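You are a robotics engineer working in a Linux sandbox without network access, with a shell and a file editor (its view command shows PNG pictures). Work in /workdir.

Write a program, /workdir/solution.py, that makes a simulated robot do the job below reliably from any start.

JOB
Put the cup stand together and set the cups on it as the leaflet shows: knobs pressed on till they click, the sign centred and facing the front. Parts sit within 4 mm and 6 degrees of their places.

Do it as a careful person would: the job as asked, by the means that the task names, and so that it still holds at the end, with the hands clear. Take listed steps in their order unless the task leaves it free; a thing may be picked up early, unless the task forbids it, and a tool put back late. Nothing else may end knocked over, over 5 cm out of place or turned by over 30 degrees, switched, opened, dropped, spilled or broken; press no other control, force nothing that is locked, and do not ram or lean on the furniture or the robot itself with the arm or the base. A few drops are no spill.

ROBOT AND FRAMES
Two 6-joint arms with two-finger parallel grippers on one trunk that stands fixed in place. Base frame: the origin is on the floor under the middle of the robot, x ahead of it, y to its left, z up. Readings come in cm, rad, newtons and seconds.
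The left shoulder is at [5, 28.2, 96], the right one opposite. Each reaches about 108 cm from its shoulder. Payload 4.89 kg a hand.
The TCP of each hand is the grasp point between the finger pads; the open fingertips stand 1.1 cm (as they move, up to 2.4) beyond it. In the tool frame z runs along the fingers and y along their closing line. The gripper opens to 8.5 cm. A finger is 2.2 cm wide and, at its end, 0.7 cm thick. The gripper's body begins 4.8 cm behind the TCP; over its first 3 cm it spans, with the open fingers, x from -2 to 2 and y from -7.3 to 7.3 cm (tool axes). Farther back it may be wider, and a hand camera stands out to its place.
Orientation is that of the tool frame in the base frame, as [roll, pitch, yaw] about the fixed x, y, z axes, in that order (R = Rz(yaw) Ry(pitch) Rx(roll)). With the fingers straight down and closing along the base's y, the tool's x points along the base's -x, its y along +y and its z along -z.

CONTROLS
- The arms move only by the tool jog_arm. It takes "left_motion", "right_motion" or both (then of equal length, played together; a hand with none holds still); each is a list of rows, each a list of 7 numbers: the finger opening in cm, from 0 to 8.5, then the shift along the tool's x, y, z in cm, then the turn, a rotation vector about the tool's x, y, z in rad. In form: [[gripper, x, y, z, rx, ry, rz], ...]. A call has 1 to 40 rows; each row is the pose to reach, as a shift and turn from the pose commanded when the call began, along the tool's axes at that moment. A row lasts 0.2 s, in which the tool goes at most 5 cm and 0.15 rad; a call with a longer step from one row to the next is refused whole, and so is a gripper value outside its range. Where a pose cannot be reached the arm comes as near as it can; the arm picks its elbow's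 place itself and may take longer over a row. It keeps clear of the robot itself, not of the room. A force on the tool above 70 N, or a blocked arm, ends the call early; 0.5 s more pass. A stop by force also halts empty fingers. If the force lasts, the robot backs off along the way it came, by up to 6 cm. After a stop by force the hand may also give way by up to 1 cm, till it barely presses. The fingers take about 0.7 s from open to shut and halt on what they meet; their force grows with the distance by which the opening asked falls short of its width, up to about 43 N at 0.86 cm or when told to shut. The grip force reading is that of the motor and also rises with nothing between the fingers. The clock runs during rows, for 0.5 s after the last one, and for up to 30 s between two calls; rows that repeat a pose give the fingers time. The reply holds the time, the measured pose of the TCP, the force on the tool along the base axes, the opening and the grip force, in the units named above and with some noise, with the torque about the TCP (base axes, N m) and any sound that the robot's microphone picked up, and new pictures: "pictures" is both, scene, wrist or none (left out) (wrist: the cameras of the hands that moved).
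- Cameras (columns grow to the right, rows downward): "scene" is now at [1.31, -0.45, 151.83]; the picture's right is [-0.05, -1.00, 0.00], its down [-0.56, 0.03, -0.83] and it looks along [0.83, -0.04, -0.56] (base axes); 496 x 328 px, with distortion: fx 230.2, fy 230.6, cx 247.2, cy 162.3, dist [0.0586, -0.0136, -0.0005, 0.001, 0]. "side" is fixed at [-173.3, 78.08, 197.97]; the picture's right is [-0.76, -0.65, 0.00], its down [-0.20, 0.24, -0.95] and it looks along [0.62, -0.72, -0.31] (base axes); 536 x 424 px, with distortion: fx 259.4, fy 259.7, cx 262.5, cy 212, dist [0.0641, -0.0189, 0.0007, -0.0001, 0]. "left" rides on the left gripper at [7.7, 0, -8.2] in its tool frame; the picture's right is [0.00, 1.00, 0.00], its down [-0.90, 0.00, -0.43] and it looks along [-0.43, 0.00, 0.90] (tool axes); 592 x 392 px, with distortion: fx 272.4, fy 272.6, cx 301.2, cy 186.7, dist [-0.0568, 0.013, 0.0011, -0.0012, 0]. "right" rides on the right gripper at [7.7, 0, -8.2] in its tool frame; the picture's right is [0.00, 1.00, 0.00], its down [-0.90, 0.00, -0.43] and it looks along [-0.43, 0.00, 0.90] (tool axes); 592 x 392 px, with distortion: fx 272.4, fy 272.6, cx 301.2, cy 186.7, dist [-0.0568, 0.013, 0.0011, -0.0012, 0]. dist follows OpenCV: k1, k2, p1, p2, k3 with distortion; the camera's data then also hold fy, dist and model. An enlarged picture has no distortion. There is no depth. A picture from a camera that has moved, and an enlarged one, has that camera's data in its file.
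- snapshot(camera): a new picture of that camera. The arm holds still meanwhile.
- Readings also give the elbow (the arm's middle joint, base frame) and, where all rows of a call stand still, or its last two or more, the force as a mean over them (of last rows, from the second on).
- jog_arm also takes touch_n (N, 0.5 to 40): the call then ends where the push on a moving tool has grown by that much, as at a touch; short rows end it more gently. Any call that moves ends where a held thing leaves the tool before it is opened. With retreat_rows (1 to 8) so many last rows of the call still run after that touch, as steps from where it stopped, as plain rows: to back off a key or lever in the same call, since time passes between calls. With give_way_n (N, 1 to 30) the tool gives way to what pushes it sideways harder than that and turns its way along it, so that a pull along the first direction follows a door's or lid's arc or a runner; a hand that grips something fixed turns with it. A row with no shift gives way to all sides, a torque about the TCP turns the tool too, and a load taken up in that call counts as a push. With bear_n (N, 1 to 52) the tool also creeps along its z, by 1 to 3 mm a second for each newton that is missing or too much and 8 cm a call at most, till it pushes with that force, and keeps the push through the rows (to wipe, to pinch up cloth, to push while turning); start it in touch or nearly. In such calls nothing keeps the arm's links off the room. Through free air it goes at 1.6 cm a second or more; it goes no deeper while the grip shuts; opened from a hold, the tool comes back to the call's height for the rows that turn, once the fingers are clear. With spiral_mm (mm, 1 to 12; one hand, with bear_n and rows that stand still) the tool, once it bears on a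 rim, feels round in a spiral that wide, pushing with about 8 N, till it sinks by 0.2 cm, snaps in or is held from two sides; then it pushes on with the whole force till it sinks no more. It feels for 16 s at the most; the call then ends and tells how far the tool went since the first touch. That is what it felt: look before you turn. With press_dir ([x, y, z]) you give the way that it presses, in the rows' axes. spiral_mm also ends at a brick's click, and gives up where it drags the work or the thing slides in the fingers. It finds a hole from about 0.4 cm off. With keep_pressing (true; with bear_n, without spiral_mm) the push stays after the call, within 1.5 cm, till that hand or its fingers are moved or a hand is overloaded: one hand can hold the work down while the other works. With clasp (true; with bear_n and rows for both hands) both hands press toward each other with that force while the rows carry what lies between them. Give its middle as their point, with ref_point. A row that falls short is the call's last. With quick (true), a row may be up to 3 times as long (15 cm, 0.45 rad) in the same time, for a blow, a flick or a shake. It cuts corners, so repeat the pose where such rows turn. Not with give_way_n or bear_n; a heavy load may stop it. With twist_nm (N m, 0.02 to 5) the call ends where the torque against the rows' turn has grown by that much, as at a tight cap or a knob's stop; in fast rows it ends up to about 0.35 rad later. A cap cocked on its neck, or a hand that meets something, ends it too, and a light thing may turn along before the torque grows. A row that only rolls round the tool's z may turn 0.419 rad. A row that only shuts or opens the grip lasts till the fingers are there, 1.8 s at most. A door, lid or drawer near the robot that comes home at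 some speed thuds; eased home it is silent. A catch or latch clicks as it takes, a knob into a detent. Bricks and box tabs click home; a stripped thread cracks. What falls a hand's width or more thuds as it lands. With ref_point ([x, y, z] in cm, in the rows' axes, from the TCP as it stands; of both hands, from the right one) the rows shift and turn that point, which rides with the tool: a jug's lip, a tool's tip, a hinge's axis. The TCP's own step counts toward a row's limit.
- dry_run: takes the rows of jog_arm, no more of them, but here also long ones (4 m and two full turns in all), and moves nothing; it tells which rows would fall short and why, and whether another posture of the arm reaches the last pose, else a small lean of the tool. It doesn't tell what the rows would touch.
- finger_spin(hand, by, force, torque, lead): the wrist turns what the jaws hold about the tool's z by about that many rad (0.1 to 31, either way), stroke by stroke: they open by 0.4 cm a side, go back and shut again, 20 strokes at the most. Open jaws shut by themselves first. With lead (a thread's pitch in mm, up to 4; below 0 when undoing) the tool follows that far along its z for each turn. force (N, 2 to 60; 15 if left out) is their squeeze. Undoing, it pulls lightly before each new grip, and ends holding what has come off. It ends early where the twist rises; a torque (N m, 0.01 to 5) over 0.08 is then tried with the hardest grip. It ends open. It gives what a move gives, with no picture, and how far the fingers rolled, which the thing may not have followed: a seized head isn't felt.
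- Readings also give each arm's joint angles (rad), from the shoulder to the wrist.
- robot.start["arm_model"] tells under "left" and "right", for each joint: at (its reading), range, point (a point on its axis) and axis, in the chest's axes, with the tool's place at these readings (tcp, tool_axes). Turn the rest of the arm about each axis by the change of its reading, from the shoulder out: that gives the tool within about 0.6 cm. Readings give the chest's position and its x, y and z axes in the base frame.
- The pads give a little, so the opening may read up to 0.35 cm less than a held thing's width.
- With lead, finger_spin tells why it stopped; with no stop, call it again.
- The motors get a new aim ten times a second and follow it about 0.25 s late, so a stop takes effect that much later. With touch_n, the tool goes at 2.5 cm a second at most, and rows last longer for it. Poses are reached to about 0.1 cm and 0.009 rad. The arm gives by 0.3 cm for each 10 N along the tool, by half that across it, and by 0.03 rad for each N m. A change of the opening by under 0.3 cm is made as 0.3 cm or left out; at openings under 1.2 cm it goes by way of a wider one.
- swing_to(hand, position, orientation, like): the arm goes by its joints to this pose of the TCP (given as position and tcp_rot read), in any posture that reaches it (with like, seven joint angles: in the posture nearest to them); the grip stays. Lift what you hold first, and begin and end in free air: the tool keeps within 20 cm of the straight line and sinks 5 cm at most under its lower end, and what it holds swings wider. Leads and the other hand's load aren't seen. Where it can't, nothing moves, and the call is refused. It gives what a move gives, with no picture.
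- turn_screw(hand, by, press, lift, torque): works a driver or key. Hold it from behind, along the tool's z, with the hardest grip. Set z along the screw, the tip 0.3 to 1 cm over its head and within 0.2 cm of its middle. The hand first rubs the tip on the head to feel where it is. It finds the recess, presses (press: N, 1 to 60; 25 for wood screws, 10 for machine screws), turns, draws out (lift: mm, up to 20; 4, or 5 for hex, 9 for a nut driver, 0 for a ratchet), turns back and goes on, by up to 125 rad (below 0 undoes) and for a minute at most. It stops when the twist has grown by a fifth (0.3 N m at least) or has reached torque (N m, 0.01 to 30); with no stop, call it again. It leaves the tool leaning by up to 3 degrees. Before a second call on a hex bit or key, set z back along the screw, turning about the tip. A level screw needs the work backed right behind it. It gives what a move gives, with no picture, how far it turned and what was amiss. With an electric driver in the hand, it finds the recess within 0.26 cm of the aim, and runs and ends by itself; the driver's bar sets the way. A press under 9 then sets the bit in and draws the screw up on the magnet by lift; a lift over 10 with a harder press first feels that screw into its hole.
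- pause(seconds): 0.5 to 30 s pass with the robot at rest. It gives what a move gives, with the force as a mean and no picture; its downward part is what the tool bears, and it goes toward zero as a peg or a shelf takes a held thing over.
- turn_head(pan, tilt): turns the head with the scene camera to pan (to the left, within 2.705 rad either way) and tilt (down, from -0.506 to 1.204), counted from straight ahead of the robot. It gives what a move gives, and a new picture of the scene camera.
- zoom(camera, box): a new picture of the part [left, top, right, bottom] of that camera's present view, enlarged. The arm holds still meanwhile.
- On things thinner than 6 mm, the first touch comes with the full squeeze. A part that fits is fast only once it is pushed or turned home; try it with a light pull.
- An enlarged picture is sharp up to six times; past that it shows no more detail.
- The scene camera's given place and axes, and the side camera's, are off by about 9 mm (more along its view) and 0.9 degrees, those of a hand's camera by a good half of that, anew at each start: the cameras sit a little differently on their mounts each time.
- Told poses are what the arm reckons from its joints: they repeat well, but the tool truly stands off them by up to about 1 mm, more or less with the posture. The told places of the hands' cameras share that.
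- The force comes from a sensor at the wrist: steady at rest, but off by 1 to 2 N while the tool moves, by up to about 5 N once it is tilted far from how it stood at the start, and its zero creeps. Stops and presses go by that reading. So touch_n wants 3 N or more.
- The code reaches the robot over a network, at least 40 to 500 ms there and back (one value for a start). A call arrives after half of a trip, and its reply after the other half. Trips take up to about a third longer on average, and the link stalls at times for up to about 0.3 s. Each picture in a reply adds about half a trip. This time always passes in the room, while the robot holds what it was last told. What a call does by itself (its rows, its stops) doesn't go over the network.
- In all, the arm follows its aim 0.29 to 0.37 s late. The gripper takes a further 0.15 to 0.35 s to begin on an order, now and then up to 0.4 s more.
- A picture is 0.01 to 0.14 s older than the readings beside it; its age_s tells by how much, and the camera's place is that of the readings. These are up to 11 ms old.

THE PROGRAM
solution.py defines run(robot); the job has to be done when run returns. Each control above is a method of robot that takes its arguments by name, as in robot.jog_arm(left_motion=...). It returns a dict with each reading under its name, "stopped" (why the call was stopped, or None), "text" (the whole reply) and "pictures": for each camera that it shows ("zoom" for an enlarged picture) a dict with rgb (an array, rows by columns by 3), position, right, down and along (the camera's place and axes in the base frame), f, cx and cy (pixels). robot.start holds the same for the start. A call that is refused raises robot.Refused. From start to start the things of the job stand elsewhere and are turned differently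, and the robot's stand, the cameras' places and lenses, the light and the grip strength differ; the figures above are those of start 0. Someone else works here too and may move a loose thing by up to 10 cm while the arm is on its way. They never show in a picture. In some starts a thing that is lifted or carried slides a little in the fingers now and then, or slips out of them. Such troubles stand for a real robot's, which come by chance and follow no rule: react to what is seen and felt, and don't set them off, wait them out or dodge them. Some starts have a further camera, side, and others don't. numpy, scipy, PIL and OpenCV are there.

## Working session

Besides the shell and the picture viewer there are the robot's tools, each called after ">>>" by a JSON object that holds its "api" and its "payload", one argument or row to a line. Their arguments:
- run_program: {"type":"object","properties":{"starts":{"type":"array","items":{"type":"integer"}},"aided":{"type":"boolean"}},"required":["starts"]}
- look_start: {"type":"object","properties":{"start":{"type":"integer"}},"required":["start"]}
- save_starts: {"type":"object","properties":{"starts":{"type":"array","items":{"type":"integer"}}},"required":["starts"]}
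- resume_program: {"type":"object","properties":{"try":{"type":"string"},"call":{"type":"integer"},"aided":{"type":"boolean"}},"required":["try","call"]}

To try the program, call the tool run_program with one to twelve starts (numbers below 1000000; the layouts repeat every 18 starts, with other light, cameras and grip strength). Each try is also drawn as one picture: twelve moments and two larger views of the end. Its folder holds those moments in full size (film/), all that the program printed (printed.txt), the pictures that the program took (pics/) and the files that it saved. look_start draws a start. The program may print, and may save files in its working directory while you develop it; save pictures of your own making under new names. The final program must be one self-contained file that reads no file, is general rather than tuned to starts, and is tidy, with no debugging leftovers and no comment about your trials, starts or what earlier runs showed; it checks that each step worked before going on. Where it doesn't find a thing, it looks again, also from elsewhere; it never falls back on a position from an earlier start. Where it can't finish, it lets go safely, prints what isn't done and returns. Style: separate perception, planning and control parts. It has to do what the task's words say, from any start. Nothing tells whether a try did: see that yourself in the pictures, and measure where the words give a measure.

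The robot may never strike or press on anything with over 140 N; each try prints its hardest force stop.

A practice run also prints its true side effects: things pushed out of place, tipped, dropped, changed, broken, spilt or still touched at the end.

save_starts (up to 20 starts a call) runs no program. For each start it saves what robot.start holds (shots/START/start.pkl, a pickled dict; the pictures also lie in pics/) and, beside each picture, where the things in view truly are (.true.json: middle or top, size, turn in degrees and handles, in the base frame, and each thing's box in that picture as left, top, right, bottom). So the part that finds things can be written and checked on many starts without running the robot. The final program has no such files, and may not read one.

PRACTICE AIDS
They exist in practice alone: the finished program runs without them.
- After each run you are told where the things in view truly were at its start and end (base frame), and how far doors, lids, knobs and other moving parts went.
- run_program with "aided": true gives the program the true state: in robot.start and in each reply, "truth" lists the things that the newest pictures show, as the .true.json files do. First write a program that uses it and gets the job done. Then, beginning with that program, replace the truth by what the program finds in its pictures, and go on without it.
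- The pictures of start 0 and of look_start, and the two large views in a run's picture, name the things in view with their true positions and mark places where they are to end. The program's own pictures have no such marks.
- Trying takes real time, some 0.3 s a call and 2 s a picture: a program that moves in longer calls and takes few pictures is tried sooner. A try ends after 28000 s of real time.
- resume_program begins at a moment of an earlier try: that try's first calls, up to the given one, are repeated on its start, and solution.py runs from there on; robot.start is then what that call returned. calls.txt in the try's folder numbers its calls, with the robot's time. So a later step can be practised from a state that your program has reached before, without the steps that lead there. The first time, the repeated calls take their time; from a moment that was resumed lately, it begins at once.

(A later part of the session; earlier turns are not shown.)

```bash
cd /workdir/dev; cat src/d3_scene.py
```

```text
# ---- What is known of the room ----


class Scene:
    """The table, the base, the other things on it and the parts that are in their seats."""

    def __init__(self, height):
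        self.height = height
        self.table = self.bare = self.centre = self.base = self.leaflet = None
        self.things, self.last_seen = [], {}
        self.steps = leaflet_steps()
        self.seats = [seat for step in self.steps for seat in step]

    def stand(self):
        return [self.base] + [seat.part for seat in self.seats if seat.part]

    def empty_seats(self):
        return [seat for seat in self.seats if not seat.part]

    def place_of(self, seat):
        """The seat's pose in the room.  The sign's follows the slots, as the posts have some play."""
        place = self.base.pose @ seat.pose
        slots = [apply(inverse(place) @ thing.pose, (0, 0, 18.5)) for thing in self.stand() if thing.shape is POST]
        if seat.shape is SIGN and len(slots) == 2:
            (x0, y0, _), (x1, y1, _) = slots
            return place @ upright(0, (y0 + y1) / 2, 0, math.atan((y1 - y0) / (x1 - x0)))
        return place

    def others(self, *left_out):
        return [thing for thing in self.things if thing not in left_out]

    def packed_with(self, rack):
        """A rack or holder and the parts that stand in it."""
        return [rack] + [thing for thing in self.others(rack) if rack.solid().contains(thing.pose[None, :3, 3])[0]]

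    def forget(self, thing):
        self.things, self.last_seen[thing.name] = [self.base] + self.others(self.base, thing), thing.pose
        for seat in self.seats:
            seat.part = None if seat.part is thing else seat.part

    def with_only(self, *things):
        scene = copy.copy(self)
        scene.things = list(things)
        return scene

    def foreseen(self, site, seat):
        """The scene as it will be when the base is at the site and it is this seat's turn."""
        earlier = self.seats[:self.seats.index(seat)]
        used_up = {other.shape for other in earlier} - {seat.shape}
        return self.with_only(Thing(BASE, site), *[Thing(other.shape, site @ other.pose) for other in earlier],
                              *[thing for thing in self.others(*self.stand()) if thing.shape not in used_up])

    def loose(self, seat):
        """The parts that could go into the seat."""
        return [thing for thing in self.others(*self.stand()) if (thing.shape, thing.colour) == (seat.shape, seat.colour)]

    def berths(self, part):
        """The free places in the rack, in the holder and on the stand that are made for such a part."""
        places = [thing.pose @ place for thing in self.things for shape, place in PACKED.get(thing.shape, [])
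                  if shape is part.shape] + [self.place_of(seat) for seat in self.seats if seat.shape is part.shape]
        twins = [thing for thing in self.others(part) if thing.shape is part.shape]
        return [place for place in places if all(misfit(twin, place)[0] > 1.5 for twin in twins)]

    def riders(self):
        """The loose parts that lie on the stand."""
        room = Solid.of(((-13.2, 13.2), (-11.4, 11.4), (0, 30))).moved(self.base.pose)
        return [thing for thing in self.others(*self.stand()) if thing.shape in FALLEN and thing.solid().gap(room) < 0]

    def inset(self, points):
        """How far inside the table's outline the points lie."""
        start, way = self.table, unit(np.roll(self.table, -1, 0) - self.table)
        return ((points[..., None, :2] - start) * way[:, ::-1] * (-1, 1)).sum(-1).min(-1)

    def furniture(self):
        """The table, the leaflet, and the chest that stands back from the table's right front corner."""
        front, right = self.table.min(0)
        solid = Solid.of(((front, 140), (right, 140), (self.height - 5, self.height)),
                         ((front + 26, 140), (right - 100, right - 3.5), (0, self.height + 22)),
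                         ((front + 23, 140), (right - 100, right - 17), (0, self.height + 22)))
        return solid + self.leaflet.solid() if self.leaflet else solid

    def obstacles(self, *left_out):
        return Solid.union([self.furniture()] + [thing.solid() for thing in self.others(*left_out)])

    def open_area(self, *left_out):
        """The cells of the table, round the base, on which no known thing stands."""
        area = (self.inset(GRID) > 0.5) & (np.linalg.norm(GRID - self.centre, axis=2) < 62) & (GRID[..., 0] < 120)
        if self.leaflet:
            area &= ~covered(Solid.of(((-23, 23), (-3, 50), (0, 1))).moved(self.leaflet.pose))
        return area & ~covered(Solid.union(thing.solid() for thing in self.others(*left_out)).grown(0.6))

    def floors(self):
        """The levels over the table on which a part may have come to lie, each with its cells."""
        floors = {0.0: self.open_area(*self.things)}
        for thing in self.things:
            if thing.shape in (BASE, SHELF, RACK):
                level = round(2 * (thing.corners()[:, 2].max() - self.height)) / 2
                floors[level] = floors.get(level, False) | covered(thing.solid().grown(1.0))
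        return floors


def base_sightings(survey, scene):
    """Where the base may be, the likeliest first.  The cameras are not calibrated yet, so its turn is left open."""
    def merit(candidate):
        score, place = candidate
        bases = [Thing(BASE, place @ upright(0, 0, 0, yaw)) for yaw in (0, QUARTER)]
        return score * max(sum(fit([base], [picture], (2, 2, 1, 0, 0, 0.1), 2.0).support for picture in survey.pictures)
                           for base in bases)

    candidates = survey.candidates([Thing(BASE, np.eye(4))], scene.inset(GRID) > 5, 2)
    return [Thing(BASE, place) for _, place in sorted(candidates, key=merit, reverse=True)]


def base_guesses(base, pictures):
    """Poses near that of the base for a range of table heights, the likeliest first."""
    survey, near = Survey(pictures, base.pose[2, 3]), np.linalg.norm(GRID - base.pose[:2, 3], axis=2) < 8
    guesses = [(score, place @ shift(z=lift - 0.7)) for lift in range(-3, 5)
               for score, place in survey.candidates([Thing(BASE, shift(z=lift))], near, 1)]
    return [place for _, place in sorted(guesses, key=lambda guess: -guess[0])]


def calibrate(base, albums):
    """Finds both the base and each camera's place on its hand, from a list of pictures by each.  False if it cannot."""
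    def adjust(pictures, height_spread, slacks):
        hand = pictures[0].hand
        for slack in slacks:
            match = fit([base], pictures, (2, 2, height_spread, 0, 0, 0.2), slack,
                        mount_spread=(0.6,) * 3 + (0.012,) * 3, pads=slack < 0.4)
            hand.mount, base.pose = hand.mount @ match.mount, match.motion @ base.pose
        return match.support

    first, second = albums
    first[0].hand.mount = second[0].hand.mount = np.eye(4)
    tries = []
    for guess in base_guesses(base, first + second):
        first[0].hand.mount, base.pose = np.eye(4), guess
        for slacks in ((1.6, 0.5), (0.5,), (0.5,)):
            tries.append((adjust(first, 2.0, slacks), first[0].hand.mount, base.pose))
            base.pose = base.pose @ upright(0, 0, 0, math.pi)
        if max(entry[0] for entry in tries) > 0.92:
            break
    _, first[0].hand.mount, base.pose = max(tries, key=lambda entry: entry[0])
    adjust(first, 2.0, [0.3])
    height = base.pose[2, 3]
    adjust(second, 2.0, (1.6, 0.5, 0.3))
    base.pose = shift(z=(height - base.pose[2, 3]) / 2) @ base.pose
    return min([adjust(album, 0, [0.3]) for album in albums]) > 0.8


def find_leaflet(survey, scene):
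    near = np.linalg.norm(GRID - scene.base.pose[:2, 3], axis=2) < 32
    score, place = survey.candidates([Thing(LEAFLET_FOOT, np.eye(4))], near, 1)[0]
    if score > 0.25:
        return Thing(LEAFLET, place @ upright(0, 0, 0, 0 if place[0, 1] > 0 else math.pi))


def find_packed(survey, scene):
    """Adds to the scene the rack and the holder, if it still lacks them, and the parts that stand in them."""
    for shape, packed in PACKED.items():
        if not any(thing.shape is shape for thing in scene.things):
            group = [Thing(shape, np.eye(4))] + [Thing(*entry) for entry in packed]
            for _, things in survey.find(group, scene.open_area()):
                scene.things += things


def find_laid_out(survey, scene):
    """Adds to the scene the parts that stand upright on the table."""
    survey.look_past([thing for thing in scene.things if thing.shape in (SIDE, POST, SIGN)])
    for seat in (step[0] for shape in (SHELF, CUP, KNOB) for step in scene.steps if step[0].shape is shape):
        group = [Thing(seat.shape, np.eye(4), seat.colour)]
        for _, things in survey.find(group, scene.open_area(), missing(scene, seat)):
            scene.things += things


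def missing(scene, seat):
    """How many parts of the seat's kind are not accounted for."""
    return sum(other.name == seat.name and not other.part for other in scene.seats) - len(scene.loose(seat))


def stray_sightings(survey, scene, seat):
    """Where a missing part for the seat may be, whichever way up and on whatever it lies; the likeliest first."""
    kind = Thing(seat.shape, np.eye(4), seat.colour)
    origin = scene.last_seen.get(kind.name, scene.base.pose)
    near = np.linalg.norm(GRID - origin[:2, 3], axis=2) < (24 if kind.name in scene.last_seen else 45)
    sightings = []
    for level, cells in scene.floors().items():
        survey.look_past([thing for thing in scene.things if set(made_of(thing)) & set(made_of(kind))
                          or thing.corners()[:, 2].max() > scene.height + level + 3])
        for rest, area in itertools.product([resting(seat.shape)] + FALLEN[seat.shape], (near, ~near)):
            thing = kind.moved(shift(z=level) @ rest)
            for score, place in survey.candidates([thing], cells & area, 2):
                if score > FAINTEST_SIGHTING:
                    match = fit([thing.moved(place)], survey.pictures, FREE, 1.2, scene.things)
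                    sightings.append((score * match.support * (1 if area is near else 0.4), thing.moved(match.motion @ place)))
    for place in scene.berths(kind):
        match = fit([kind.moved(place)], survey.pictures, IN_SEAT, 0.8, scene.things)
        if match.good:
            sightings.append((match.support, kind.moved(match.motion @ place)))
    best = []
    for merit, thing in sorted(sightings, key=lambda sighting: -sighting[0]):
        if merit > 0.05 and fits_in(scene, thing, 1.0) and all(norm(thing.middle() - b.middle()) > 4 for b in best):
            best.append(thing)
    return best


def fits_in(scene, thing, tolerance):
    """Whether the thing could be there, given where the table and the other things are."""
    if any(misfit(thing, place)[0] < 1.5 for place in scene.berths(thing)):
        return True
    others = [other.solid() for other in scene.others(thing) if other.shape not in (BASE, RACK, HOLDER)]
    return thing.solid().gap(Solid.union(others)) > -tolerance and thing.corners()[:, 2].min() > scene.height - tolerance


def identify(scene, thing, pictures):
    """Works out from close pictures how a stray part lies.  False if it is not there."""
    pivot = shift(*thing.middle())
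    if np.ptp(thing.shape.corners, axis=0).max() < 6:
        floor = upright(*pivot[:2, 3], thing.corners()[:, 2].min())
        rests = [Thing(thing.shape, rest) for rest in [resting(thing.shape)] + FALLEN[thing.shape]]
        guesses = [floor @ upright(0, 0, 0, yaw) @ rest.pose @ inverse(thing.pose)
                   for rest in rests for yaw in yaws_of(rest, math.pi / 6)]
    else:
        flips = [half_turn(thing.shape, axis) for axis in range(3)]
        if thing.shape is POST:
            flips += [flip @ upright(0, 0, 0, QUARTER) for flip in flips[1:]]
        flips = [about(thing.pose, flip) for flip in flips if thing.shape is SHELF or (thing.pose @ flip)[2, 2] > -0.5]
        guesses = (nudges(thing) if thing.shape is SIGN else flips) + tilts(thing, 0.15)
    found = any([track(scene, [thing], pictures, FREE, slack, guesses=some) for slack, some in ((1.2, guesses), (0.3, []))])
    if thing.shape is SIGN and thing.is_fallen() and scene.last_seen.get(thing.name, thing.pose)[:, 0] @ thing.pose[:, 0] < 0:
        thing.pose = thing.pose @ half_turn(SIGN, 1)
    return found and fits_in(scene, thing, 0.5) and looks_like(thing, pictures)


def looks_like(thing, pictures):
    """Whether the pictures show the thing's material where it is."""
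    shares = []
    for picture in pictures:
        chance = materials(picture)
        inside = picture.mask(thing.shape.screen.moved(thing.pose)) & ~picture.mask(picture.screen)
        shares += [sum(chance[name][inside].mean() for name in made_of(thing))] if inside.any() else []
    return max(shares, default=0) > 0.25


# ---- Keeping up with what moves ----

SETTLED = (0.15, 0.15, 0, 0, 0, 0.006)
IN_SEAT = (0.3, 0.3, 0.3, 0.1, 0.1, 0.05)
HELD = (0.09, 0.1, 0.07, 0.004, 0.005, 0.004)
SLIPPED = (0.6, 0.1, 0.6, 0.006, 0.15, 0.006)


def track(scene, things, pictures, spread, slack, pivot=None, guesses=()):
    """Corrects the poses of things that move as one, trying each guessed motion too.  False if they are not found."""
    best, best_merit = None, 0.0
    for guess, bonus in [(np.eye(4), 0.02)] + [(guess, 0.0) for guess in guesses]:
        match = fit([thing.moved(guess) for thing in things], pictures, spread, slack, scene.others(*things), pivot)
        if match.good and match.merit + bonus > best_merit:
            best, best_merit = match.motion @ guess, match.merit + bonus
    for thing in things if best is not None else []:
        thing.pose = best @ thing.pose
    return best is not None


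def slips(shape):
    """The ways in which the part may have moved between the pads, each with its spread and its unlikelihood.

    The hand's camera sees the sign edge on, so it can tell only how far that one is off to the side.
    """
    if shape is SIGN:
        return [((0, aside, 0, 0, 0, 0), HELD, abs(aside) / 3) for aside in (0, -0.15, 0.15)]
    turns = [(0, swing) for swing in (0, -0.09, 0.09, -0.2, 0.2)] + [(-0.12, 0), (0.12, 0)] * (shape is CUP)
    downs = (0, 0.5, 1.0) + (1.6, 2.3) * (shape in (SIDE, POST))
    spread = np.maximum(SLIPPED, (0, 0, 0, 0.1 * (shape is CUP), 0, 0))
    return [((0,) * 6, HELD, 0.0)] + [((0, 0, down, cant, swing, 0), spread, 0.08 + 0.05 * down + 0.2 * math.hypot(cant, swing))
                                      for down in downs for cant, swing in turns]


def track_load(scene, thing, pictures, pads):
    """Corrects the pose of a thing in the fingers, whose pads touch it at that pose.  False if it is not found."""
    best, best_merit = None, 0.0
    for slip, spread, doubt in slips(thing.shape):
        guess = about(pads, twist(slip))
        match = fit([thing.moved(guess)], pictures, spread, 0.6, scene.others(thing), pads)
        if match.good and match.merit - doubt > best_merit:
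            best, best_merit = match.motion @ guess, match.merit - doubt
    if best is not None:
        thing.pose = best @ thing.pose
    return best is not None


def relocate(scene, group, survey):
    """Follows a group of things that may have been pushed about, but not turned by much.  False if it is not found."""
    anchor = group[0].pose
    near = np.linalg.norm(GRID - anchor[:2, 3], axis=2) < 20
    yaws = yaw_of(anchor) + np.arange(-0.6, 0.61, 0.06)
    places = survey.candidates([thing.moved(inverse(anchor)) for thing in group], near, 2, yaws)
    guesses = [place @ inverse(anchor) for score, place in places if score > FAINTEST_SIGHTING]
    return track(scene, group, survey.pictures, ON_TABLE, 1.0, guesses=guesses)


def is_gone(scene, thing, pictures):
    """Whether the pictures show the thing's place without it."""
    match = fit([thing], pictures, (0.15, 0.15, 0.1, 0.01, 0.01, 0.01), 0.4, scene.others(thing))
    return match.seen >= 10 and match.support < 0.42


def refresh(scene, pictures):
    """Brings the scene up to date: follows what is about in its place and forgets what is not."""
    survey = Survey(pictures, scene.height)
    groups = [scene.stand()] + [scene.packed_with(thing) for thing in scene.things if thing.shape in PACKED]
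    for group in groups:
        relocate(scene, group, survey)
    held = [thing for group in groups for thing in group[1:] if thing.shape is not KNOB]
    for thing in held + scene.others(*itertools.chain(*groups)):
        if (thing in held or not track(scene, [thing], pictures, ON_TABLE, 0.8)) and is_gone(scene, thing, pictures):
            scene.forget(thing)


def like_pose(shape, place, present):
    """Of the poses in which the part looks the same at that place, the one nearest to the present one."""
    spin = yaw_of(inverse(place) @ present)
    return place @ upright(0, 0, 0, spin if shape.symmetry > 2 else spin - wrap(spin, 2 * math.pi / shape.symmetry))


def misfit(thing, place):
    """How far the thing's middle is off from that place, and by what angle it is turned against it."""
    error = inverse(like_pose(thing.shape, place, thing.pose)) @ thing.pose
    middle = apply(inverse(thing.pose), thing.middle())
    return norm(apply(error, middle) - middle), norm(turn_vector(error[:3, :3]))


def is_seated(seat, place, thing):
    off, angle = misfit(thing, place)
    return off < 0.3 and angle < 0.07 and lean_of(inverse(place) @ thing.pose) < seat.lean


def tilts(thing, angle):
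    """Motions that lean the thing to four sides about its middle."""
    pivot = pose(thing.middle(), None if thing.is_fallen() else thing.pose[:3, :3])
    return [about(pivot, twist((0, 0, 0, x, y, 0))) for x, y in ((angle, 0), (-angle, 0), (0, angle), (0, -angle))]


def nudges(thing):
    """Motions that shift the thing along its length."""
    return [about(thing.pose, shift(x)) for x in (-1.2, -0.6, 0.6, 1.2)]


def half_turn(shape, axis):
    """Half a turn about one of the part's own axes through its middle."""
    return about(shift(*Thing(shape, np.eye(4)).middle()), pose(rotation=turn(math.pi * np.eye(3)[axis])))


def face_print(sign, picture):
    """Turns the sign's pose about if the face that the picture shows is not what that pose makes it."""
    side = np.sign(apply(inverse(sign.pose), picture.pose[:3, 3])[1])
    points = np.array([(x, 0.27 * side, z) for x in np.arange(-7, 7, 0.13) for z in np.arange(2, 3.6, 0.2)])
    share = face_shows(picture, sign, points, ["red", "dark wood"])
    if share is not None and (share > 0.08) == (side > 0):
        sign.pose = sign.pose @ half_turn(SIGN, 0 if sign.is_fallen() else 2)
    return share is not None
```

```bash
cd /workdir/dev; cat src/e_arm.py src/f1_grips.py
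```

```text
# =============================================================================
# PLANNING
# =============================================================================

SLACK = 1.2
CLOSE, ROOMY = 0.7, 3.0


class Arm:
    """What an arm can reach and where its links then are."""

    def __init__(self, side):
        self.shoulder = SHOULDERS[side]
        self.outward = 1 if side == "left" else -1

    def chain(self, position, along):
        """The wrist, the way of its link, the normal of the arm's plane and the forearm's end."""
        wrist = position - HAND_LENGTH * along
        x, y, _ = np.moveaxis(wrist - self.shoulder, -1, 0)
        heading = np.arctan2(y, x) + self.outward * np.arcsin(WRIST_OFFSET / np.maximum(np.hypot(x, y), WRIST_OFFSET))
        normal = np.stack([-np.sin(heading), np.cos(heading), 0 * heading], -1)
        link = unit(np.cross(along, normal))
        return wrist, link, normal, wrist - WRIST_LINK * link + self.outward * WRIST_OFFSET * normal

    def roll(self, poses):
        link = self.chain(poses[..., :3, 3], poses[..., :3, 2])[1]
        return np.arctan2(-(link * poses[..., :3, 1]).sum(-1), -(link * poses[..., :3, 0]).sum(-1))

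    def stretch(self, position, along):
        return np.linalg.norm(self.chain(position, along)[3] - self.shoulder, axis=-1)

    def slack(self, poses):
        """How much farther the arm could stretch; far below zero where the wrist cannot turn so."""
        _, _, normal, end = self.chain(poses[..., :3, 3], poses[..., :3, 2])
        awry = (np.abs(self.roll(poses)) > ROLL_LIMIT) | (np.abs((normal * poses[..., :3, 2]).sum(-1)) > SIDEWAYS_LIMIT)
        return np.where(awry, -99.0, UPPER_ARM + FOREARM - np.linalg.norm(end - self.shoulder, axis=-1))

    def drawn_in(self, place, slack=SLACK):
        """The pose, brought toward the shoulder as far as is needed to reach it."""
        place = place.copy()
        for _ in range(4):
            over = self.stretch(place[:3, 3], place[:3, 2]) + slack - UPPER_ARM - FOREARM
            place[:2, 3] += max(over, 0) * 1.05 * unit(self.shoulder[:2] - place[:2, 3])
        return place

    def links(self, place):
        """The wrist and the forearm as boxes."""
        wrist, link, normal, end = self.chain(place[:3, 3], place[:3, 2])
        way, span = unit(end - self.shoulder), min(norm(end - self.shoulder), UPPER_ARM + FOREARM)
        ahead = (UPPER_ARM ** 2 - FOREARM ** 2 + span ** 2) / (2 * span)
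        elbow = self.shoulder + ahead * way + math.sqrt(max(UPPER_ARM ** 2 - ahead ** 2, 0)) * np.cross(way, normal)
        bend = wrist - WRIST_LINK * link

        def bar(a, b, across, radius):
            along = unit(b - a)
            frame = np.array([along, across, np.cross(along, across)]).T
            return Solid(pose((a + b) / 2, frame)[None], np.array([[norm(b - a) / 2 + radius + 1, radius, radius]]))

        return bar(bend, wrist, place[:3, 2], 4.0) + bar(end, bend, link, 4.0) + bar(elbow, end, normal, 4.0)

    def glide(self, start, goal, step=1.0):
        """Poses in small steps from one to the other, with the wrist rolling the way that is open."""
        ends = np.array([start, goal])
        rolls = self.roll(ends)
        swing = norm(start[:3, 2] - goal[:3, 2]) + abs(rolls[1] - rolls[0]) + apart(start, goal) / 50
        count = max(1, math.ceil(max(norm(goal[:3, 3] - start[:3, 3]), swing / 0.034) / step))
        share = np.arange(1, count + 1)[:, None] / count
        position = start[:3, 3] + share * (goal[:3, 3] - start[:3, 3])
        along = unit(start[:3, 2] + share * (goal[:3, 2] - start[:3, 2]))
        link = self.chain(position, along)[1]
        roll = rolls[0] + share * (rolls[1] - rolls[0])
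        x = -np.cos(roll) * link + np.sin(roll) * np.cross(along, link)
        poses = np.tile(np.eye(4), (count, 1, 1))
        poses[:, :3] = np.stack([x, np.cross(along, x), along, position], -1)
        return poses

    def solid(self, place, body):
        return body.moved(place) + self.links(place)

    def clearance(self, place, body, obstacles):
        return self.solid(place, body).gap(obstacles)

    def ascent(self, place, level):
        """Stops on the way up to a level: straight up as far as the arm reaches, and from there drawn in."""
        column = np.array([shift(z=z) @ place for z in np.linspace(0, level - place[2, 3], 12)])
        reached = np.cumprod(self.slack(column) > SLACK).sum()
        return [*column[reached - 1:reached][:len(column) - reached], self.drawn_in(column[-1])]

    def route(self, start, goal, body, obstacles, pace):
        """A free way for the hand and its load, as poses a pace apart and closer where it is tight; or None."""
        least = min(CLOSE, *(self.clearance(end, body, obstacles) - 0.15 for end in (start, goal)))
        level = max(start[2, 3], goal[2, 3])
        for offset in ((0, 0), (0, 7), (0, -7), (-6, 0)):
            beside = shift(*offset) @ goal
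            options = [[start, beside, goal]]
            for back, rise in itertools.product((0, 8, 18), (0, 3, 6, 10, 14, 19, 25)):
                up, down = self.ascent(start, level + rise), self.ascent(beside, level + rise)[::-1]
                detour = [shift(-back) @ up[-1], shift(-back) @ down[0]]
                options.append([start, *up, *detour, *down, beside, goal])
            best, best_cost = None, math.inf
            for stops in sorted(options, key=path_length):
                if path_length(stops) >= best_cost:
                    break
                rows, cost = self.walk(stops, body, obstacles, pace, least, best_cost)
                if cost < best_cost:
                    best, best_cost = rows, cost
            if best is not None:
                return best

    def walk(self, stops, body, obstacles, pace, least, budget):
        """Paces out a path through the stops; its cost grows with its length and its tightness."""
        rows, cost = [], path_length(stops)
        gap = self.clearance(stops[0], body, obstacles)
        for start, goal in zip(stops, stops[1:]):
            if np.allclose(start, goal):
                continue
            poses, k = self.glide(start, goal), -1
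            if self.slack(poses).min() < min(SLACK, *self.slack(np.array([stops[0], stops[-1]]))) - 0.4:
                return None, math.inf
            while k < len(poses) - 1:
                stride = int(np.clip(gap, 1, pace))
                k = min(k + stride, len(poses) - 1)
                gap = self.clearance(poses[k], body, obstacles)
                cost += 2 * stride * max(0.0, ROOMY - gap) ** 2
                if gap < least or cost >= budget:
                    return None, math.inf
                rows.append(poses[k])
        return rows, cost


def path_length(stops):
    return sum(norm(b[:3, 3] - a[:3, 3]) for a, b in zip(stops, stops[1:]))


# ---- Grips ----

TILTS = np.arange(-5, 6) * 0.15
FALLEN_TILTS = (0, 0.3, -0.3, 0.6, 0.8, 0.95, -0.6)
TIP_CLEARANCE = 0.25
PACKED_DEPTH = {SIDE: 1.0, POST: 2.0, SIGN: 1.2}
HOVER = 1.3
PECK = 0.14


@dataclass
class Grip:
    """The tool's pose in a part's frame, the width between the pads there, and how awkward it is."""
    pose: np.ndarray
    width: float
    opening: float
    cost: float


def pinches(shape):
    """Where an upright part is taken: the point, the tool's yaw, the width, how far the pads go past, a cost."""
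    across, along = (math.pi / 2, -math.pi / 2), (0, math.pi)
    if shape is SIDE:
        points = [((0, 4, 8.5), 0), ((0, 4, 9.1), 0.2), ((0, -1.5, 5.2), 1.5)]
        return [(point, yaw, 1.6, 1.8, cost + 3 * (yaw < 0)) for point, cost in points for yaw in across]
    if shape is SHELF:
        return [((x, 0, 0), yaw, 5.6, 0.9, 0.3 * abs(x + 2 * math.cos(yaw)) + 0.05 * x * x)
                for x in (0, -2, 2, -4.5, 4.5, -8, 8, -11, 11) for yaw in along]
    if shape is POST:
        return [((0, 0, z), yaw, 1.6, 1.8, 0.3 * (z - 16) + (yaw in along)) for z in (16.5, 17.5) for yaw in across + along]
    if shape is SIGN:
        return [((x, 0, 3.6), yaw, 0.5, 1.8, 0.25 * abs(x)) for x in range(-6, 7, 2) for yaw in along]
    if shape is KNOB:
        return [((0, 0, 0), 0, 1.8, 0.9, 0)]
    return [((0, 0, 2.9), 0, 5.0, 1.3, 0)]


def fallen_pinches(shape):
    """Where a part that has fallen over is taken: the points in its own frame and the width there."""
    return {
        SIDE: [((0, 6, 9.0), 6.0), ((0, 6, 8.2), 6.0)],
        SHELF: [((x, 0, 1.2), 5.6) for x in (0, -4.5, 4.5, -8, 8, -11, 11)],
        KNOB: [((0, 0, 1.75), 1.8), ((0, 0, 0.25), 1.8)],
        POST: [((0, 0, z), 1.6) for z in (10, 7, 13, 4, 15.5, 1.5, 17.5)],
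        SIGN: [((x, 0, 2.75), 5.5) for x in (0, -3, 3, -6, 6, -9, 9)],
        CUP: [((0, 0, 2.9), 5.0), ((0, 0, 1.7), 4.6)],
    }[shape]


def lying(shape):
    """The ways of lying in which the part has grips of its own."""
    return [rest for rest in FALLEN[shape] if shape is SHELF or rest[2, 2] > -0.9]


@functools.cache
def grips(shape):
    """All ways to hold the part, the best first."""
    options = [(np.eye(4), *pinch, tilt) for pinch in pinches(shape) for tilt in TILTS]
    options += [(rest, apply(rest, point), yaw, width, 1.1, 6 + 0.2 * norm(apply(rest, point)[:2]), tilt) for rest in lying(shape)
                for point, width in fallen_pinches(shape) for yaw in (0, math.pi) for tilt in FALLEN_TILTS]
    found = []
    for rest, (x, y, z), yaw, width, past, cost, tilt in options:
        clearance = min(TIP_CLEARANCE, 0.3 * apply(rest, shape.corners)[:, 2].max())
        z = max(z, clearance + past * math.cos(tilt) + 1.1 * abs(math.sin(tilt)))
        place = inverse(rest) @ hand_pose((x, y, z), yaw, tilt) @ shift(z=past - fingertip(width))
        if gripper(width + 0.8).moved(place).gap(shape.solid) > 0.25:
            found.append(Grip(place, width, width + 1.7, cost + 4 * abs(tilt - 0.02) + 6 * tilt ** 2))
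    return sorted(found, key=lambda grip: grip.cost)


def rim_grips():
    """Grips for sliding the base: one finger in a groove, the other outside."""
    return [Grip(hand_pose((x, y, 1.5 + fingertip(2.7)), yaw), 2.7, 3.5, 0.1 * abs(y))
            for x in (-12.16, 12.16) for y in (-8, -4, 0) for yaw in (math.pi / 2, -math.pi / 2)]


def spins(shape):
    """The turns about the upright axis that leave the part looking the same."""
    return np.array([upright(0, 0, 0, 2 * math.pi * k / shape.symmetry) for k in range(shape.symmetry)])


def strain(arm, poses, rise):
    """How hard it is for the arm to take these poses and to rise from them; infinite where it cannot."""
    slack = np.minimum(arm.slack(poses), arm.slack(shift(z=rise) @ poses))
    tilt = np.arccos(np.clip(-poses[..., 2, 2], -1, 1))
    cost = 0.6 * np.maximum(5 - slack, 0) + 0.4 * np.abs(arm.roll(poses)) + 20 * np.maximum(tilt - 0.8, 0)
    return np.where((slack < SLACK) | (tilt > 1.3), np.inf, cost)


def tightness(arm, place, body, obstacles, rise):
    """How tight it is for the hand at this pose and on its way up; infinite where it would touch."""
    if arm.clearance(place, body, obstacles) < 0.12:
        return math.inf
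    gap = min(arm.clearance(shift(z=z) @ place, body, obstacles) for z in (1.0, rise))
    return math.inf if gap < 0.3 else 5 * max(1.1 - gap, 0)


def blindness(place, grip, obstacles, rise):
    """The cost of the hand's camera not seeing the foot of a part that it holds so high over that place."""
    foot, eye = place[:3, 3] + rise * UP, (place @ grip.pose @ CAMERA)[:3, 3] + rise * UP
    return 3.0 * obstacles.hides(eye, (foot + unit((eye - foot) * (1, 1, 0)))[None])[0]


def best_spin(arm, place, shape, grip, obstacles, rise, budget=math.inf):
    """The easiest of the part's like poses at this place for the grip, and its cost."""
    poses = place @ spins(shape)
    strains = strain(arm, poses @ grip.pose, rise)
    body = gripper(grip.opening) + fingers(grip.width)
    best = None, math.inf
    for k in np.argsort(strains):
        if strains[k] >= min(budget, best[1]):
            break
        cost = strains[k] + tightness(arm, poses[k] @ grip.pose, body, obstacles, rise)
        cost += blindness(poses[k], grip, obstacles, rise)
        best = (poses[k], cost) if cost < best[1] else best
    return best


def pecks(home):
    """Spots round a pose of the tool at which to feel for a hollow.  A held part is least certain along the pads."""
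    closing = unit(home[:3, 1] * (1, 1, 0))
    steps = sorted((x * x + 2 * y * y, x, y) for x in range(-3, 4) for y in range(-2, 3))
    return [tuple(PECK * (x * np.cross(closing, UP) + y * closing)[:2]) for rank, x, y in steps if rank < 12]


# ---- Transfers ----


@dataclass(eq=False)
class Transfer:
    """A way to take a part and to set it down or to pass it onward, with the part's poses at both ends."""
    hand: object
    thing: Thing
    grip: Grip
    start: np.ndarray
    goal: np.ndarray
    cost: float
    onward: "Transfer" = None


def socket_depth(thing):
    """How deep the part may stand in whatever it is taken from."""
    return PACKED_DEPTH.get(thing.shape, 1.4)


def lift_out(thing):
    return socket_depth(thing) + 1.6


def taking_cost(scene, hands, thing, place):
    """How hard it would be to take the thing from that place."""
    obstacles, best = scene.obstacles(thing), math.inf
    for grip, hand in itertools.product(grips(thing.shape), hands):
        cost = best_spin(hand.arm, place, thing.shape, grip, obstacles, lift_out(thing), best - grip.cost)[1]
        best = min(best, grip.cost + cost)
    return best


def plan_transfer(scene, hands, things, goal, depth):
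    """The easiest way to bring one of the things to the goal, where it goes in so deep; or None."""
    best = None
    for thing in things:
        obstacles = scene.obstacles(thing)
        for grip, hand in itertools.product(grips(thing.shape), hands):
            budget = (best.cost if best else math.inf) - grip.cost
            end, setting = best_spin(hand.arm, goal, thing.shape, grip, obstacles, depth + HOVER, budget)
            if setting < budget:
                start, taking = best_spin(hand.arm, thing.pose, thing.shape, grip, obstacles, lift_out(thing),
                                          budget - setting)
                if taking + setting < budget:
                    best = Transfer(hand, thing, grip, start, end, grip.cost + taking + setting)
    return best


def meeting_place(scene, giving, onward):
    """A pose in the air at which both hands can hold the part, each coming aslant from its own side; or None."""
    a, b = giving.grip.pose, onward.grip.pose
    across, down = unit(a[:3, 2] - b[:3, 2]), unit(a[:3, 2] + b[:3, 2])
    frame = pose((a[:3, 3] + b[:3, 3]) / 2, np.array([np.cross(across, down), across, down]).T)
    facing = hand_pose((0, 0, 0), math.pi * (giving.hand.arm.outward > 0)) @ inverse(frame)
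    places = np.array([pose((x, y, scene.height + z), turn((0, -lean, 0))) @ facing for x, y, z, lean
                       in itertools.product((72, 78), range(-20, 21, 10), range(14, 42, 4), (0, 0.3, 0.6))])
    costs = 0.2 * places[:, 2, 3] + sum(strain(way.hand.arm, places @ way.grip.pose, 3.0) for way in (giving, onward))
    obstacles = scene.obstacles(giving.thing)
    for k in np.argsort(costs)[:np.isfinite(costs).sum()]:
        giver, taker = (way.hand.arm.solid(places[k] @ way.grip.pose, gripper(way.grip.opening)) for way in (giving, onward))
        if giver.gap(taker) > 2 and (giver + taker + giving.thing.shape.solid.moved(places[k])).gap(obstacles) > 4:
            return places[k]


def plan_handover(scene, hands, thing, seat):
    """A transfer in which one hand passes the thing to the other, which can bring it to the seat; or None."""
    def ways(hand, place, rise):
        found = [(grip, *best_spin(hand.arm, place, thing.shape, grip, obstacles, rise)) for grip in grips(thing.shape)]
        return [Transfer(hand, thing, grip, place, place, grip.cost + cost) for grip, place, cost in found if cost < math.inf]

    obstacles, pairs = scene.obstacles(thing), []
    for giver, taker in itertools.permutations(hands):
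        pairs += itertools.product(ways(giver, thing.pose, lift_out(thing)), ways(taker, scene.place_of(seat), seat.depth + HOVER))
    for giving, onward in sorted(pairs, key=lambda pair: pair[0].cost + pair[1].cost):
        a, b = giving.grip, onward.grip
        if -0.25 < a.pose[:3, 2] @ b.pose[:3, 2] < 0.6 and gripper(a.opening).moved(a.pose).gap(gripper(b.opening).moved(b.pose)) > 2:
            place = meeting_place(scene, giving, onward)
            if place is not None:
                return Transfer(giving.hand, thing, a, giving.start, place, giving.cost + onward.cost, onward)


def plan_seat(scene, hands, seat, things):
    """The transfer that fills the seat and leaves the best parts for the other seats of its kind; or None."""
    def plan(then, thing, seat):
        transfer = plan_transfer(then, hands, [thing], scene.place_of(seat), seat.depth)
        return transfer or (plan_handover(then, hands, thing, seat) if thing.is_fallen() else None)

    if seat.shape.symmetry > 2:
        return plan_transfer(scene, hands, [thing for thing in things if not thing.is_fallen()], scene.place_of(seat), seat.depth)
    seats = [other for other in scene.empty_seats() if other.shape is seat.shape][:len(things)]
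    scenes = [scene] + [scene.foreseen(scene.base.pose, other) for other in seats[1:]]
    options = [[plan(then, thing, other) for thing in things] for other, then in zip(seats, scenes)]
    orders = [order for order in itertools.permutations(range(len(things))) if options[0][order[0]]]
    if orders:
        order = min(orders, key=lambda order: sum(row[k].cost if row[k] else 30 for row, k in zip(options, order)))
        return options[0][order[0]]


def free_spots(scene, thing, near, keep_out):
    """Spots on the table with room for the thing and the fingers, the handiest near a point first."""
    area = scene.open_area(thing) & scene.bare & ~covered(keep_out)
    crowd = ~scene.bare | covered(keep_out + Solid.union(other.solid() for other in scene.others(thing)))
    room = cv2.distanceTransform((~crowd | (scene.inset(GRID) < 1)).astype(np.uint8), cv2.DIST_L2, 3) * CELL
    radius = min(np.linalg.norm(thing.shape.corners[:, :2], axis=1).max(), 4.5)
    cost = (0.3 * np.linalg.norm(GRID - near, axis=2) + 5 * np.maximum(radius + 2.8 - room, 0)
            + np.maximum(GRID[..., 0] - 82, 0) + 2 * np.maximum(radius + 5 - scene.inset(GRID), 0))
    cost[~area | (room < radius + 1.5) | (scene.inset(GRID) < radius + 2.0)] = np.inf
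    while np.isfinite(cost.min()):
        spot = GRID[np.unravel_index(cost.argmin(), cost.shape)]
        yield np.append(spot, scene.height)
        cost[np.linalg.norm(GRID - spot, axis=2) < 3] = np.inf


def resting_poses(scene, thing, spot):
    """The poses in which the thing has room at the spot: upright where it stands so by itself, else lying."""
    rests = [resting(thing.shape)] * (thing.shape not in (POST, SIGN))
    if not rests or thing.is_fallen():
        rests += lying(thing.shape)
    others = Solid.union(other.solid() for other in scene.others(thing) if other.corners()[:, 2].max() > spot[2] + 0.3)
    for rest in rests:
        for yaw in yaws_of(Thing(thing.shape, rest), math.pi / 6):
            there = Thing(thing.shape, upright(*spot, yaw) @ rest, thing.colour)
            if (there.solid().gap(others) > 1.0 and scene.inset(there.corners()).min() > 1.0
                    and scene.bare[covered(there.solid())].all()):
                yield there


def plan_parking(scene, hands, thing, keep_out, later):
    """A transfer that sets the thing down outside of the solid, where it is handy in the later scene; or None."""
    best, best_cost = None, math.inf
    for rank, spot in enumerate(itertools.islice(free_spots(scene, thing, thing.pose[:2, 3], keep_out), 40)):
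        for there in resting_poses(scene, thing, spot):
            cost = 0.3 * rank + 10 * lean_of(there.pose)
            cost += taking_cost(later, hands, thing, there.pose) if cost < best_cost else math.inf
            transfer = cost < best_cost and plan_transfer(scene, hands, [thing], there.pose, 0)
            if transfer and cost + transfer.cost < best_cost:
                best, best_cost = transfer, cost + transfer.cost
    return best


def plan_stopover(scene, hands, thing, seat):
    """A transfer of the thing to a spot from which it can go to the seat, or at least be stood up; or None."""
    if taking_cost(scene, hands, thing, thing.pose) == math.inf:
        return None
    near = (thing.pose[:2, 3] + scene.place_of(seat)[:2, 3]) / 2 - (12, 0)
    spots = itertools.islice(free_spots(scene, thing, near, Solid.of()), 30)
    best, best_cost = None, math.inf
    for rank, spot in enumerate(itertools.chain([apply(scene.base.pose, (0, 0, 2))] * (thing.shape is SIDE), spots)):
        if best and rank > 5:
            break
        for there in resting_poses(scene, thing, spot):
            transfer = plan_transfer(scene, hands, [thing], there.pose, 0)
            if transfer and rank + transfer.cost < best_cost:
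                there.pose = transfer.goal
                then = scene.with_only(*scene.others(thing), there)
                if thing.shape.symmetry > 2 and there.is_fallen():
                    onward, detour = plan_transfer(then, hands, [there], upright(*spot), 0), 15
                else:
                    onward, detour = plan_seat(then, hands, seat, [there]), 0
                if onward and rank + transfer.cost + onward.cost + detour < best_cost:
                    best, best_cost = transfer, rank + transfer.cost + onward.cost + detour
    return best


# ---- Where to build ----


def building_strain(scene, hands, places):
    """For each place of the base, how hard the parts that cannot be held aslant are to put on."""
    total = np.zeros(len(places))
    for shape in (SIDE, SHELF, POST, SIGN):
        seats = [seat for seat in scene.seats if seat.shape is shape and not seat.part]
        costs = np.full((len(seats), len(seats), len(places)), 60.0)
        for row, thing in zip(costs, scene.loose(seats[0]) if seats else []):
            obstacles = scene.obstacles(*scene.loose(seats[0]))
            for grip, hand in itertools.product(grips(shape), hands):
                taking = best_spin(hand.arm, thing.pose, shape, grip, obstacles, lift_out(thing))[1]
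                for k, seat in enumerate(seats if taking < math.inf else []):
                    poses = places[:, None] @ (seat.pose @ spins(shape) @ grip.pose)
                    row[k] = np.minimum(row[k], grip.cost + taking + strain(hand.arm, poses, seat.depth + HOVER).min(1))
        total += np.min([costs[range(len(seats)), order].sum(0) for order in itertools.permutations(range(len(seats)))], 0)
    return total


def swept(base, goal):
    """The room that the base passes through as it slides straight to the goal."""
    return Solid.union(BASE.solid.moved(place) for place in slide(base.pose, goal, 3.0))


def slide(start, goal, step):
    """Upright poses from one to the other, both included."""
    spin = wrap(yaw_of(goal) - yaw_of(start))
    count = max(1, math.ceil((apart(start, goal) + 20 * abs(spin)) / step))
    return [upright(*start[:3, 3] + share * (goal[:3, 3] - start[:3, 3]), yaw_of(start) + share * spin)
            for share in np.linspace(0, 1, count + 1)]


def in_the_way(scene, goal):
    """The knobs that the base would push on its way or crowd at the goal."""
    path, end = swept(scene.base, goal), BASE.solid.moved(goal)
    return [thing for thing in scene.others(*scene.stand())
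            if thing.shape is KNOB and (thing.solid().gap(path) < 0.8 or thing.solid().gap(end) < 1.2)]


def plan_site(scene, hands):
    """The place for the base at which the stand is easiest to build, counting the trouble of sliding it there."""
    here = scene.base.pose
    offsets = np.array(list(itertools.product(np.arange(-22, 1, 1.0), np.arange(-12, 13, 1.5), (-0.24, -0.12, 0, 0.12, 0.24))))
    places = np.array([upright(here[0, 3] + x, here[1, 3] + y, here[2, 3], yaw_of(here) + yaw) for x, y, yaw in offsets])
    ways = np.hypot(offsets[:, 0], offsets[:, 1]) + 15 * np.abs(offsets[:, 2])
    costs = building_strain(scene, hands, places) + 0.15 * ways + 2 * (ways > 0)
    fixed = Solid.union(thing.solid() for thing in scene.others(*scene.stand()) if thing.shape is not KNOB)
    racks, shelves = (Solid.union(thing.solid() for thing in scene.things if thing.shape is shape) for shape in (RACK, SHELF))
    if scene.leaflet:
        fixed += LEAFLET_FOOT.solid.moved(scene.leaflet.pose)
    least = min(1.0, scene.base.solid().gap(fixed) - 0.1)
    best, best_cost = here, math.inf
    for k in np.argsort(costs):
        if costs[k] >= best_cost:
            break
        if scene.inset(apply(places[k], BASE.corners)).min() > 1.5 and swept(scene.base, places[k]).gap(fixed) >= least:
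            body = BASE.solid.moved(places[k])
            cost = (costs[k] + 2 * len(in_the_way(scene, places[k])) + 4 * max(3.0 - body.gap(racks), 0)
                    + 8 * max(3.0 - body.gap(shelves), 0) + 3 * max(2.5 - body.gap(fixed), 0))
            if cost < best_cost:
                best, best_cost = places[k], cost
    return best


def plan_slide(scene, hands, goal):
    """The easiest way to slide the base to the goal; or None."""
    obstacles, best = scene.obstacles(scene.base), None
    places = np.array(slide(scene.base.pose, goal, 3.0))
    for grip, hand in itertools.product(rim_grips(), hands):
        cost = grip.cost + strain(hand.arm, places @ grip.pose, 4.0).max()
        cost += max(tightness(hand.arm, place @ grip.pose, gripper(grip.opening), obstacles, 4.0) for place in places)
        if cost < (best.cost if best else math.inf):
            best = Transfer(hand, scene.base, grip, scene.base.pose, goal, cost)
    return best
```

```bash
cd /workdir/dev; cat src/f2_views.py src/g_control.py
```

```text
# ---- Where to look from ----

SAFE_HEIGHT = 114.0
CHECK_VIEWS = ((0, 28, 0.2), (-1.2, 30, 0.2), (1.0, 30, 0.3))
BASE_VIEWS = ((0, 36, 0.15), (-1.3, 38, 0.1), (1.2, 40, 0.1), (-0.6, 42, 0.6))


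def rest_pose(arm):
    return hand_pose((50, 42 * arm.outward, SAFE_HEIGHT), 0, 0.25)


def survey_poses(arm):
    return [hand_pose((58, 42 * arm.outward - 5, SAFE_HEIGHT), 0, 0.25),
            hand_pose((62, 14 * arm.outward - 5, SAFE_HEIGHT), 0, 0.2)]


def search_views(arm, centre):
    """Further views of the table on this arm's side: the point, yaw, distance and tilt of each."""
    spots = (((-12, 8), 0.9), ((8, 25), -0.9), ((-12, 35), 0), ((10, 5), -1.2))
    return [(centre + (x, y * arm.outward, 0), yaw, 40, 0.1) for (x, y), yaw in spots]


def view_pose(arm, point, yaw, distance, tilt, floor):
    """A pose from which the camera looks at the point, leaning as far as reach needs and staying above the floor."""
    for lean in np.arange(0, 0.9, 0.1):
        away = unit(np.append(point[:2] - arm.shoulder[:2], 0))
        rotation = turn(np.cross(away, UP) * lean) @ hand_pose((0, 0, 0), yaw * arm.outward, tilt)[:3, :3]
        sight = rotation @ CAMERA[:3, :3] @ unit((0, -0.2, 1))
        place = pose(point - distance * sight - rotation @ CAMERA[:3, 3], rotation)
        place[:3, 3] += sight / sight[2] * max(floor - gripper(WIDE).moved(place).corners()[:, 2].min(), 0)
        if arm.slack(place) > 2:
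            break
    return arm.drawn_in(place)


# =============================================================================
# CONTROL
# =============================================================================

TOUCH = 5.0
CREEP = 0.12
STILL = np.zeros(6)


class Setback(Exception):
    """A step did not work; it may be tried again after a new look."""


class Hand:
    """One arm with its gripper and its camera."""

    def __init__(self, robot, side):
        self.robot, self.side, self.arm = robot, side, Arm(side)
        self.lens = robot.start["pictures"][side]
        self.grip = WIDE
        self.mount, self.table_tint = np.eye(4), None
        self.load = self.hold = self.transfer = None
        self.sounds = ""
        self.read(robot.start)

    def read(self, reply):
        rotation = Rotation.from_euler("xyz", reply[f"{self.side}_tcp_rot"]).as_matrix()
        self.pose = pose(reply[f"{self.side}_position"], rotation)
        self.opening = reply[f"{self.side}_opening"]
        self.force, self.torque = (np.array(reply[f"{self.side}_wrist_{name}"]) for name in ("force", "torque"))
        self.stopped = reply.get("stopped")
        self.sounds += reply.get("heard") or ""
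        if self.load:
            self.load.pose = self.pose @ self.hold

    def holds(self):
        """Whether the fingers stand as far apart as the part that they took is wide."""
        return abs(self.opening + 0.1 - self.transfer.grip.width) < 0.3

    def pads(self):
        """The pose at which the pads touch what they hold."""
        return self.pose @ shift(z=fingertip(self.opening) - 0.6)

    def body(self):
        """The gripper and what it holds, in the tool's frame."""
        if self.load:
            return gripper(self.opening) + self.load.shape.solid.moved(self.hold)
        return gripper(self.opening) + fingers(self.grip)

    def jog(self, rows, **options):
        rows = [[float(self.grip), *map(float, row)] for row in rows]
        try:
            self.read(self.robot.jog_arm(**{f"{self.side}_motion": rows}, pictures="none", **options))
        except self.robot.Refused as refusal:
            raise Setback(f"a move was refused: {refusal}") from refusal
        return not self.stopped

    def follow(self, poses, **options):
        """Goes through the poses, one to a row.  False if something stopped it."""
        poses = list(poses) + [poses[-1]] * (not options)
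        while poses:
            rows = []
            while poses and len(rows) < 40 and (not rows or norm(rows[-1][3:]) < 2.4):
                step = inverse(self.pose) @ poses.pop(0)
                rows.append(np.append(step[:3, 3], turn_vector(step[:3, :3])))
            if not self.jog(rows, **options):
                return False
        return True

    def move(self, goal, step=2.0, **options):
        """Goes straight to the pose, so far in each row."""
        return self.follow(self.arm.glide(self.pose, goal, step), **options)

    def rise(self, height, step=1.0):
        return self.move(shift(z=height) @ self.pose, step)

    def settle(self, goal):
        """Goes to a pose near by, and makes up for what the foot of the load then lacks."""
        for _ in range(3):
            self.move(goal, 0.3)
            if apart(self.pose @ self.hold, goal @ self.hold) < 0.035:
                break

    def sink(self, depth):
        """Goes straight down so far.  False if it met something first."""
        return depth < 0.05 or self.move(shift(z=-depth) @ self.pose, CREEP, touch_n=TOUCH)

    def creep(self, depth):
        """The same in small steps, to stop at a push that is too light to turn the load between the pads."""
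        force, torque = self.force, self.torque
        for _ in range(round(depth / CREEP)):
            self.rise(-CREEP)
            if self.force[2] - force[2] > 4 or abs((self.torque - torque) @ self.pose[:3, 1]) > 0.22:
                return False
        return True

    def set_fingers(self, opening):
        self.grip = opening
        self.jog([STILL])

    def press(self, force, seconds=0.4, **options):
        """Bears straight down with that force."""
        down = [float(value) for value in -self.pose[2, :3]]
        self.jog([STILL] * round(seconds / 0.2), bear_n=force, press_dir=down, **options)

    def picture(self, points=None):
        """A new picture from this hand's camera, enlarged around the points if there are any."""
        box = None if points is None else zoom_box(self.lens, self.pose @ CAMERA, points)
        if box:
            data = self.robot.zoom(camera=self.side, box=box)["pictures"]["zoom"]
        else:
            data = self.robot.snapshot(camera=self.side)["pictures"][self.side]
        return Picture(data, self)
```

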